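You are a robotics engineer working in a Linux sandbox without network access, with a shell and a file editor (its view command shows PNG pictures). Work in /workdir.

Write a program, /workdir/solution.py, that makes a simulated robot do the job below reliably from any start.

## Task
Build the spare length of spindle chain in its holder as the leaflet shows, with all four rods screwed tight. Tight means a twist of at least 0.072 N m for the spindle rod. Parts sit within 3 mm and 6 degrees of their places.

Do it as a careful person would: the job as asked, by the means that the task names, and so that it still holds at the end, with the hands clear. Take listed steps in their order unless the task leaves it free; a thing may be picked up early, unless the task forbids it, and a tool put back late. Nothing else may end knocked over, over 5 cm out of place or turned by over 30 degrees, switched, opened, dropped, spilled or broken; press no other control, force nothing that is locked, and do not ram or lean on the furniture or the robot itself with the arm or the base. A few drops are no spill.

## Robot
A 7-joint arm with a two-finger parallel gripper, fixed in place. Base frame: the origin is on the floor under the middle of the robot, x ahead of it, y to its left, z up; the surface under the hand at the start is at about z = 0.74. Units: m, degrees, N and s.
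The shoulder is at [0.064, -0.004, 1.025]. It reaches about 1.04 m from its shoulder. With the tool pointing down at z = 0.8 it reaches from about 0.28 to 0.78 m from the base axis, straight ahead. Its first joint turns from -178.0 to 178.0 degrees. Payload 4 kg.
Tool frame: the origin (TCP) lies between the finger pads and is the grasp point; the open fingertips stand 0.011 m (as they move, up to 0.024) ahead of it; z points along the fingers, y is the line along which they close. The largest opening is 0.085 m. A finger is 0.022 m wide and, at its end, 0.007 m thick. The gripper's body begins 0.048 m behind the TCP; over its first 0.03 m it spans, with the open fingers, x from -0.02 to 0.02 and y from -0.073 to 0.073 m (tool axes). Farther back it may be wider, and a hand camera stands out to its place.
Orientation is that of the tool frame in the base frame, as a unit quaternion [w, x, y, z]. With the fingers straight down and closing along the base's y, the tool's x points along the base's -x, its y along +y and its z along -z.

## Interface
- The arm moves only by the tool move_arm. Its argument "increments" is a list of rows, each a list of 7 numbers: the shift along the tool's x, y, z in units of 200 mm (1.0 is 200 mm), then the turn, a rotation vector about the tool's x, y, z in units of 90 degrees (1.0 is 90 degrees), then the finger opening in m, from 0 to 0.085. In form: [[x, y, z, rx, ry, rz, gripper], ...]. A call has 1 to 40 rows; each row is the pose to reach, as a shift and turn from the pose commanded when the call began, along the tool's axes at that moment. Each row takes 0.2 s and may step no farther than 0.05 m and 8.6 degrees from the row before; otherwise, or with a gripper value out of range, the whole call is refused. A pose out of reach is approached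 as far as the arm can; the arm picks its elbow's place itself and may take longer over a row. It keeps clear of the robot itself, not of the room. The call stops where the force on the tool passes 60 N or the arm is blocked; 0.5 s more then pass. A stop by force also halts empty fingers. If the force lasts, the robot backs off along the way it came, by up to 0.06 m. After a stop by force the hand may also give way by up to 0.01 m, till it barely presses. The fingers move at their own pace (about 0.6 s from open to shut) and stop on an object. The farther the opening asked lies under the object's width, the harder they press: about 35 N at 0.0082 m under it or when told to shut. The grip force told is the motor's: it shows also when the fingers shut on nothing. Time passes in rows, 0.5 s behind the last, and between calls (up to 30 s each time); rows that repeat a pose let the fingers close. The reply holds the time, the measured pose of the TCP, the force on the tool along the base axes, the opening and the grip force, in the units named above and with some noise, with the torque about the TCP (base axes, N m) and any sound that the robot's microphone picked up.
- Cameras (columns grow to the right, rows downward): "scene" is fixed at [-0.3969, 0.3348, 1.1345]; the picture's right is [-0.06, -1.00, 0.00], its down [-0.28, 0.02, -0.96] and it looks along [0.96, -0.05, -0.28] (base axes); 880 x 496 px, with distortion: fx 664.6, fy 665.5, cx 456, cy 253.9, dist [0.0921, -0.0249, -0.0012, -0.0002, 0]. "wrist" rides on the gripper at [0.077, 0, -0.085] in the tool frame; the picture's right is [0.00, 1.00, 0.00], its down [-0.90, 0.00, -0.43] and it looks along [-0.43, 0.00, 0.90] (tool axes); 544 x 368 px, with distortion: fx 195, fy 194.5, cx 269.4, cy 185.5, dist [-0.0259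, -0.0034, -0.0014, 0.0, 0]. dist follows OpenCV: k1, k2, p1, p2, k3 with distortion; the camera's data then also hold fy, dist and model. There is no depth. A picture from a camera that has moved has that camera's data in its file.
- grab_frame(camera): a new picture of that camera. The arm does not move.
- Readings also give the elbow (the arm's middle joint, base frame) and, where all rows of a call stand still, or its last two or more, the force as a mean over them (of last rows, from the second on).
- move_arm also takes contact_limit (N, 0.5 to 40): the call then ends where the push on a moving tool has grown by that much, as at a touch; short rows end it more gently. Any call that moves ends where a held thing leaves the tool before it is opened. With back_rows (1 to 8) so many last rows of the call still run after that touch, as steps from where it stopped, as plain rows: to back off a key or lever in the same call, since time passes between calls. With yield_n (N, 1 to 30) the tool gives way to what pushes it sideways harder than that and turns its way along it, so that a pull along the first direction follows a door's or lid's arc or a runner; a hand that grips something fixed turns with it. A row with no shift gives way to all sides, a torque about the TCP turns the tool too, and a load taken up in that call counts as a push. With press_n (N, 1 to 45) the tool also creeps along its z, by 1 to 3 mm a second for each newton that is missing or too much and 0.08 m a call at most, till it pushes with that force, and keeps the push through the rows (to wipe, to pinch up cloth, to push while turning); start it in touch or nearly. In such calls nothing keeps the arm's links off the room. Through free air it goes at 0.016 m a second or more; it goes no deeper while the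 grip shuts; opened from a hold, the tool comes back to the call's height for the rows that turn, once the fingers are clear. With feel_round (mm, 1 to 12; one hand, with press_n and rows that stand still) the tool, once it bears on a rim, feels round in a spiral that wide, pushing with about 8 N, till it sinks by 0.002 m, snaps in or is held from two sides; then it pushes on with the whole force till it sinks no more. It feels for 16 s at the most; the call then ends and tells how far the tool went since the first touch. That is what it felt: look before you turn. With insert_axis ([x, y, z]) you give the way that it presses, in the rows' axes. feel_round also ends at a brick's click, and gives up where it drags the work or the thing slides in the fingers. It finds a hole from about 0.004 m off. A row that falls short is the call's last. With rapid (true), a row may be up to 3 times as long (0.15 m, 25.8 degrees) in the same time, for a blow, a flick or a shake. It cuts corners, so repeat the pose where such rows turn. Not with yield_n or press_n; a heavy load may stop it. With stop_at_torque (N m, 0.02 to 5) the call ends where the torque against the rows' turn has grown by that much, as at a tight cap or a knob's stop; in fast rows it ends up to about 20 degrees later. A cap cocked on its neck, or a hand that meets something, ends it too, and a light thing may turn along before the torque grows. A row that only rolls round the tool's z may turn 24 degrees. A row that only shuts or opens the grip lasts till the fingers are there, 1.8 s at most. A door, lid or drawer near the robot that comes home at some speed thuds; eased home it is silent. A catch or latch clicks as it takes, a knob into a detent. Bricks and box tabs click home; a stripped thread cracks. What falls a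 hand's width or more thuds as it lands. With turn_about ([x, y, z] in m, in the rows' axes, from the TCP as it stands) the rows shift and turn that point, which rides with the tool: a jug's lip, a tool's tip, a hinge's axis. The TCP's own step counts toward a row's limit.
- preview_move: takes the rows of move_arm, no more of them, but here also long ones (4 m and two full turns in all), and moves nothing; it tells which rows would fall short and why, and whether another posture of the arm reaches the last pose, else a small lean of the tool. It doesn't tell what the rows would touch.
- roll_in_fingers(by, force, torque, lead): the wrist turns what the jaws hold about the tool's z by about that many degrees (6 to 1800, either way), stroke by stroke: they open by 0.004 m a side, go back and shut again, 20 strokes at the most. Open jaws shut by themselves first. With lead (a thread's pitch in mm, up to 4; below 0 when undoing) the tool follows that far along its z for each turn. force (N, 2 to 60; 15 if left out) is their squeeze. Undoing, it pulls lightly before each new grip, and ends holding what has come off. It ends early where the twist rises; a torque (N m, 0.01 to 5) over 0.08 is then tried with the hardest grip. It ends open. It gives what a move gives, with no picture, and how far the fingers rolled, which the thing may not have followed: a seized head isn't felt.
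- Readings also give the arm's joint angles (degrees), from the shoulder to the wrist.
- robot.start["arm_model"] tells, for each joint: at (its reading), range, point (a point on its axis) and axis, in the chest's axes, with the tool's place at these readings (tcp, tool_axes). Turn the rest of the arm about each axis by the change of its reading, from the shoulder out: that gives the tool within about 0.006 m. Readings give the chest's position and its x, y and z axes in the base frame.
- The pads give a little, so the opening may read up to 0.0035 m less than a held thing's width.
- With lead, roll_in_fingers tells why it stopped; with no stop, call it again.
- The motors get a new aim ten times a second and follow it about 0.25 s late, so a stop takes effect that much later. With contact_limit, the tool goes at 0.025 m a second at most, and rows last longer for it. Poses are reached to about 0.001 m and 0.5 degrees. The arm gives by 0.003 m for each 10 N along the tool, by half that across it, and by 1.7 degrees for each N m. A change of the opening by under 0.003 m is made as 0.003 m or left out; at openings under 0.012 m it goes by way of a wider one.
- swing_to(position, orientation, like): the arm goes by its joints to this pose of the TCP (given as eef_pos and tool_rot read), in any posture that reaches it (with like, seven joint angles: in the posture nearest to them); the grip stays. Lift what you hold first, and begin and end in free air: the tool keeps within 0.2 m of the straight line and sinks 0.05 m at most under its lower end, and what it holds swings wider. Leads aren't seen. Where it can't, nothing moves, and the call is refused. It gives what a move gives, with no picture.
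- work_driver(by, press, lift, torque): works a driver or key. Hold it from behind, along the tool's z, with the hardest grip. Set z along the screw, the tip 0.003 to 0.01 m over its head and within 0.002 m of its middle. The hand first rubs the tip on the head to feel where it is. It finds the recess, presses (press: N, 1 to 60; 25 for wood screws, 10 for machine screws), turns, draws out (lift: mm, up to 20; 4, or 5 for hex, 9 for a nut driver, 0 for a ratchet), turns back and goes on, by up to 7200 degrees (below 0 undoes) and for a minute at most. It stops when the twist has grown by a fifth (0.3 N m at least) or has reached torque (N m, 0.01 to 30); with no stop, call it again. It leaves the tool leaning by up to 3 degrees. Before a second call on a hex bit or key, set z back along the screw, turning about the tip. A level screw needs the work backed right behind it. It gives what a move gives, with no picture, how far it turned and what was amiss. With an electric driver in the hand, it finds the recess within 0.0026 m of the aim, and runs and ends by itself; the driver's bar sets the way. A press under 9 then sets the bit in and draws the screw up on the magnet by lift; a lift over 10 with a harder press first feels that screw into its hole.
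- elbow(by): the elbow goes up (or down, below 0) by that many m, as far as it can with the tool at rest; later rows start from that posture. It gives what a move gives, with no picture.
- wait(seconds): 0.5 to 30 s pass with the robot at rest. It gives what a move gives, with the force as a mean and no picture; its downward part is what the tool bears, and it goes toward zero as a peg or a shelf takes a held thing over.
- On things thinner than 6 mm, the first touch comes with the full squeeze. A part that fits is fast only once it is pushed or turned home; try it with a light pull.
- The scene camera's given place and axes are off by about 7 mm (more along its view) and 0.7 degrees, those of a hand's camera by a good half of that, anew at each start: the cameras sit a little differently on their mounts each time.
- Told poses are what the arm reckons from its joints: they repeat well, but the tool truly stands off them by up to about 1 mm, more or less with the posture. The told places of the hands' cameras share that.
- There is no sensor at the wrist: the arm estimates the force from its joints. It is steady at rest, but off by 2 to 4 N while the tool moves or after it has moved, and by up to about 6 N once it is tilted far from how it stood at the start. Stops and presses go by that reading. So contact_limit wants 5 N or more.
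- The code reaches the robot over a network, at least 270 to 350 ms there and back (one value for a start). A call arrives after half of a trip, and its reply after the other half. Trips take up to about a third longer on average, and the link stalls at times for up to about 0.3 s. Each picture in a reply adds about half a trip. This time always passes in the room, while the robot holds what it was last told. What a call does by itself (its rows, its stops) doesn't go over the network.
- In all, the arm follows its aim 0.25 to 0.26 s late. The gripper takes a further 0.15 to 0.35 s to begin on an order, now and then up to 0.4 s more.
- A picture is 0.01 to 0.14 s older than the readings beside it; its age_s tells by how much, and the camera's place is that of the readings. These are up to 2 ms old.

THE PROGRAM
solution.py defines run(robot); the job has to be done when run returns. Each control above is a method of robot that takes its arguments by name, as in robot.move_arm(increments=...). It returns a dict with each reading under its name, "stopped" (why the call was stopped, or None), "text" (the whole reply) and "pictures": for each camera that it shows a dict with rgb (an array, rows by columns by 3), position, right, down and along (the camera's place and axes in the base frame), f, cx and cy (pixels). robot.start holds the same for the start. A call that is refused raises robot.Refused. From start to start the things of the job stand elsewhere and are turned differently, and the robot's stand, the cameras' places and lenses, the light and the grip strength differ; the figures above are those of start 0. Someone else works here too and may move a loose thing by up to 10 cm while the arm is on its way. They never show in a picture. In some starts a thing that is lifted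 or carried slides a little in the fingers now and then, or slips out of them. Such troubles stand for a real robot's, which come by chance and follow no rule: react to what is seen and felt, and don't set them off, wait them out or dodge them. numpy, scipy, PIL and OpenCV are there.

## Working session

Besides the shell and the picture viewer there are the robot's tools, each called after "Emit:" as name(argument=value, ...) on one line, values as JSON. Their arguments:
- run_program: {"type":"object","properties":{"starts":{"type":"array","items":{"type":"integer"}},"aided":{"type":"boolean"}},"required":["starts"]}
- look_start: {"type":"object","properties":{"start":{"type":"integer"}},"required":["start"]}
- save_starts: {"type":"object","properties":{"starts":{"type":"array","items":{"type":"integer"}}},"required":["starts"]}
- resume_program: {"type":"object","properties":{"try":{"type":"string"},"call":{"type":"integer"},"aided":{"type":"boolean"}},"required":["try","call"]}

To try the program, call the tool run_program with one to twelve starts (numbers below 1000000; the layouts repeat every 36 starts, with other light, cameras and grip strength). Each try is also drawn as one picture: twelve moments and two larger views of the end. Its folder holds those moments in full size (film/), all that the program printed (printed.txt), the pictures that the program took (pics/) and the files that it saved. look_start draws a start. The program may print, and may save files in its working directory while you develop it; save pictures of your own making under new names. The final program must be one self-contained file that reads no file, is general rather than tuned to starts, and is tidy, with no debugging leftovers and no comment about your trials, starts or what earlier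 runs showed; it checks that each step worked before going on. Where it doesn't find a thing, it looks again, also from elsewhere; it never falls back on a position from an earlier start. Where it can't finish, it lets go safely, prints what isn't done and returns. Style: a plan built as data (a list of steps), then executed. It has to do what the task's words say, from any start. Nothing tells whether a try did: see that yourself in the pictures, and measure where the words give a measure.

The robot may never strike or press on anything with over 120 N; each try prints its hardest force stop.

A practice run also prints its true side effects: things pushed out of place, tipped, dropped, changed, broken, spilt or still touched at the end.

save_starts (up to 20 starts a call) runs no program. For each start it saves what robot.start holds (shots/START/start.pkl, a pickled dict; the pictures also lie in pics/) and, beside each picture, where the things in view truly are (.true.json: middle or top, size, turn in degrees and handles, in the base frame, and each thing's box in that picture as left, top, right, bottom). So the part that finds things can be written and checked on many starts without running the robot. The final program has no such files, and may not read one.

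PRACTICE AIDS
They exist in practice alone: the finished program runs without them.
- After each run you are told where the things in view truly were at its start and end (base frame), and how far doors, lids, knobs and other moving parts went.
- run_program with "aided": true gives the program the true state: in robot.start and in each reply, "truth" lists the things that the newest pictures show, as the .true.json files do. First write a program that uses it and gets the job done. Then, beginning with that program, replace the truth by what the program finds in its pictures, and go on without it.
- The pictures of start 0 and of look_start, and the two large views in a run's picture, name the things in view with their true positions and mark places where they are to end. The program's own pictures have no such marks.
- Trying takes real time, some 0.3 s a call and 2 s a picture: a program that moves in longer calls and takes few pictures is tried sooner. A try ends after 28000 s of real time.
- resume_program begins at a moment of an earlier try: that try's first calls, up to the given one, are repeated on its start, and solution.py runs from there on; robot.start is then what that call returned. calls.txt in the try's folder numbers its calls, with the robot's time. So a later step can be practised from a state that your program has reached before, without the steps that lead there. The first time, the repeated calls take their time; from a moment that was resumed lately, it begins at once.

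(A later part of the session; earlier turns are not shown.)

View /workdir/dev/pics/a.png

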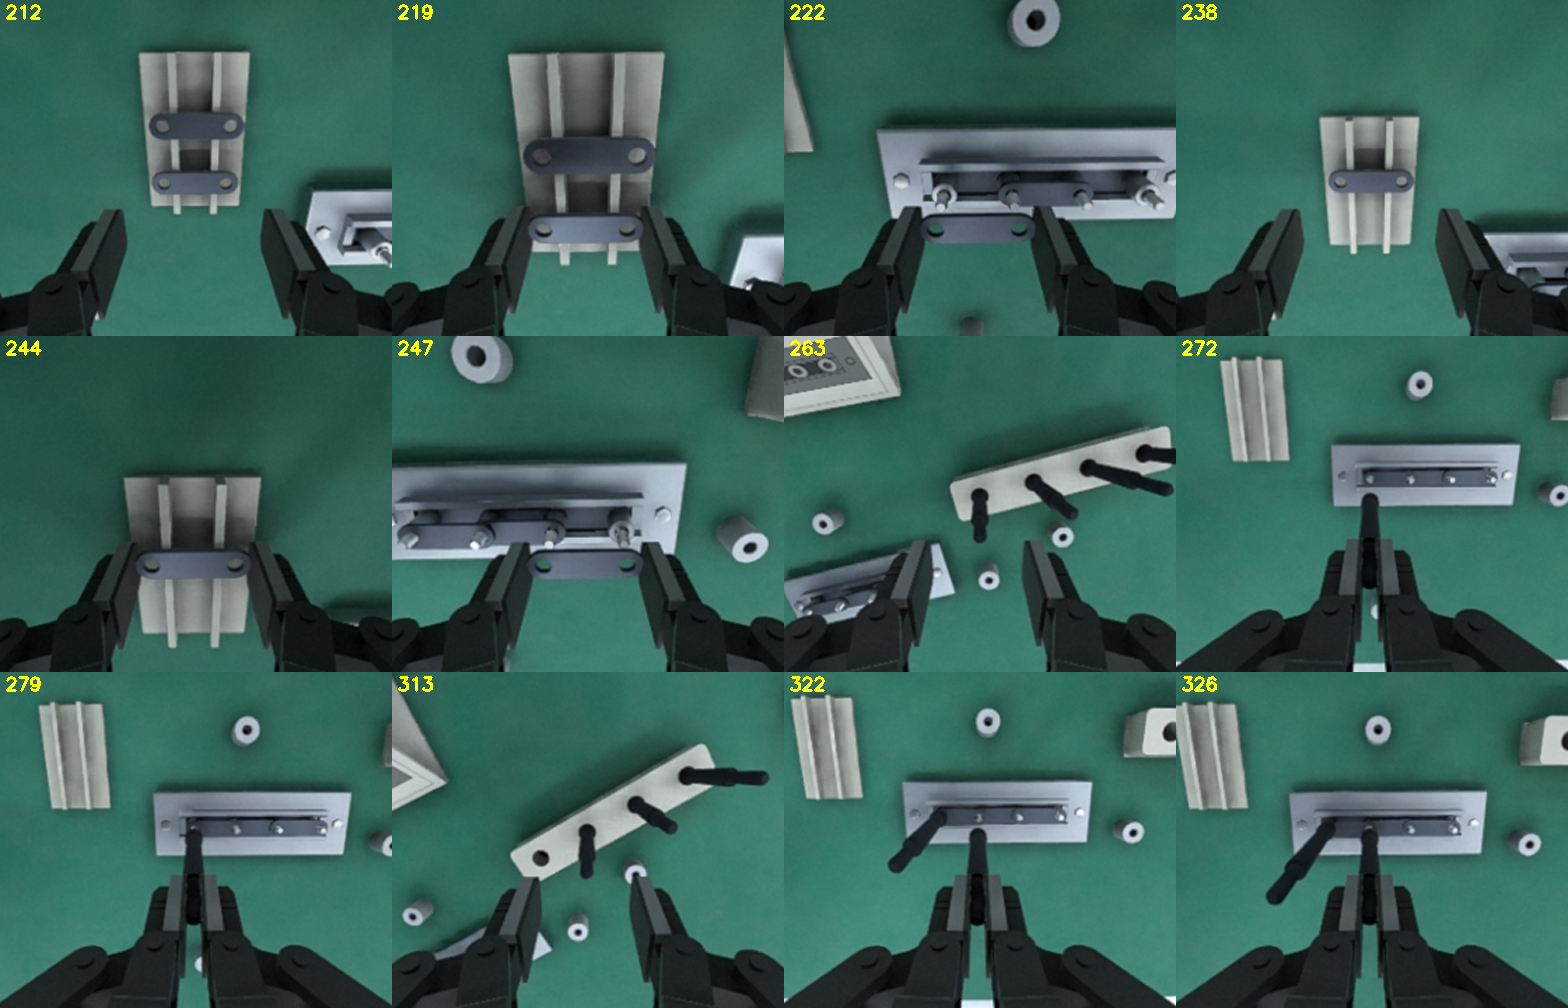

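View /workdir/runs/043_start700333/film.png

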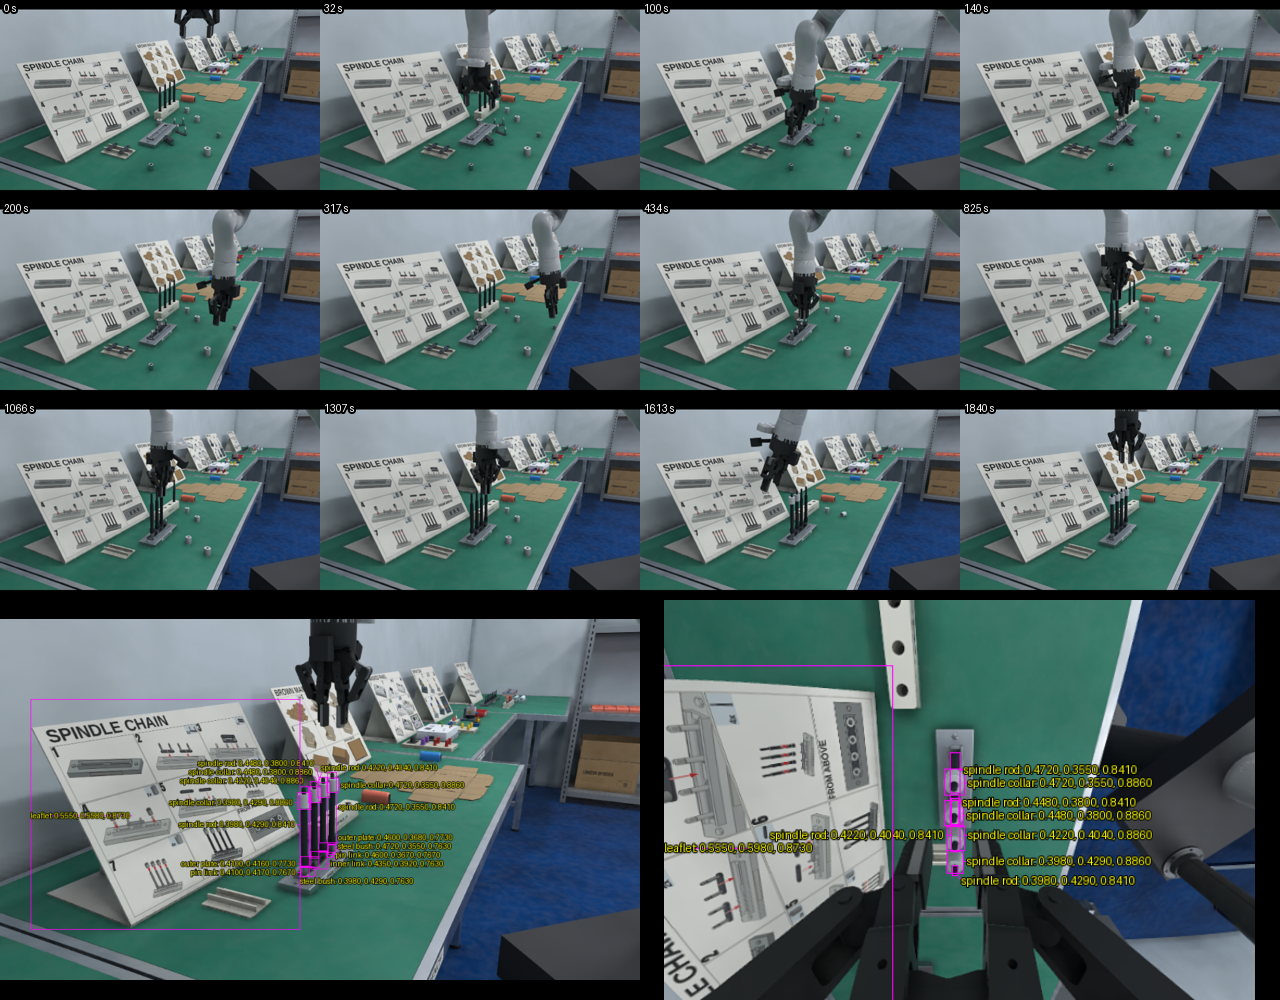

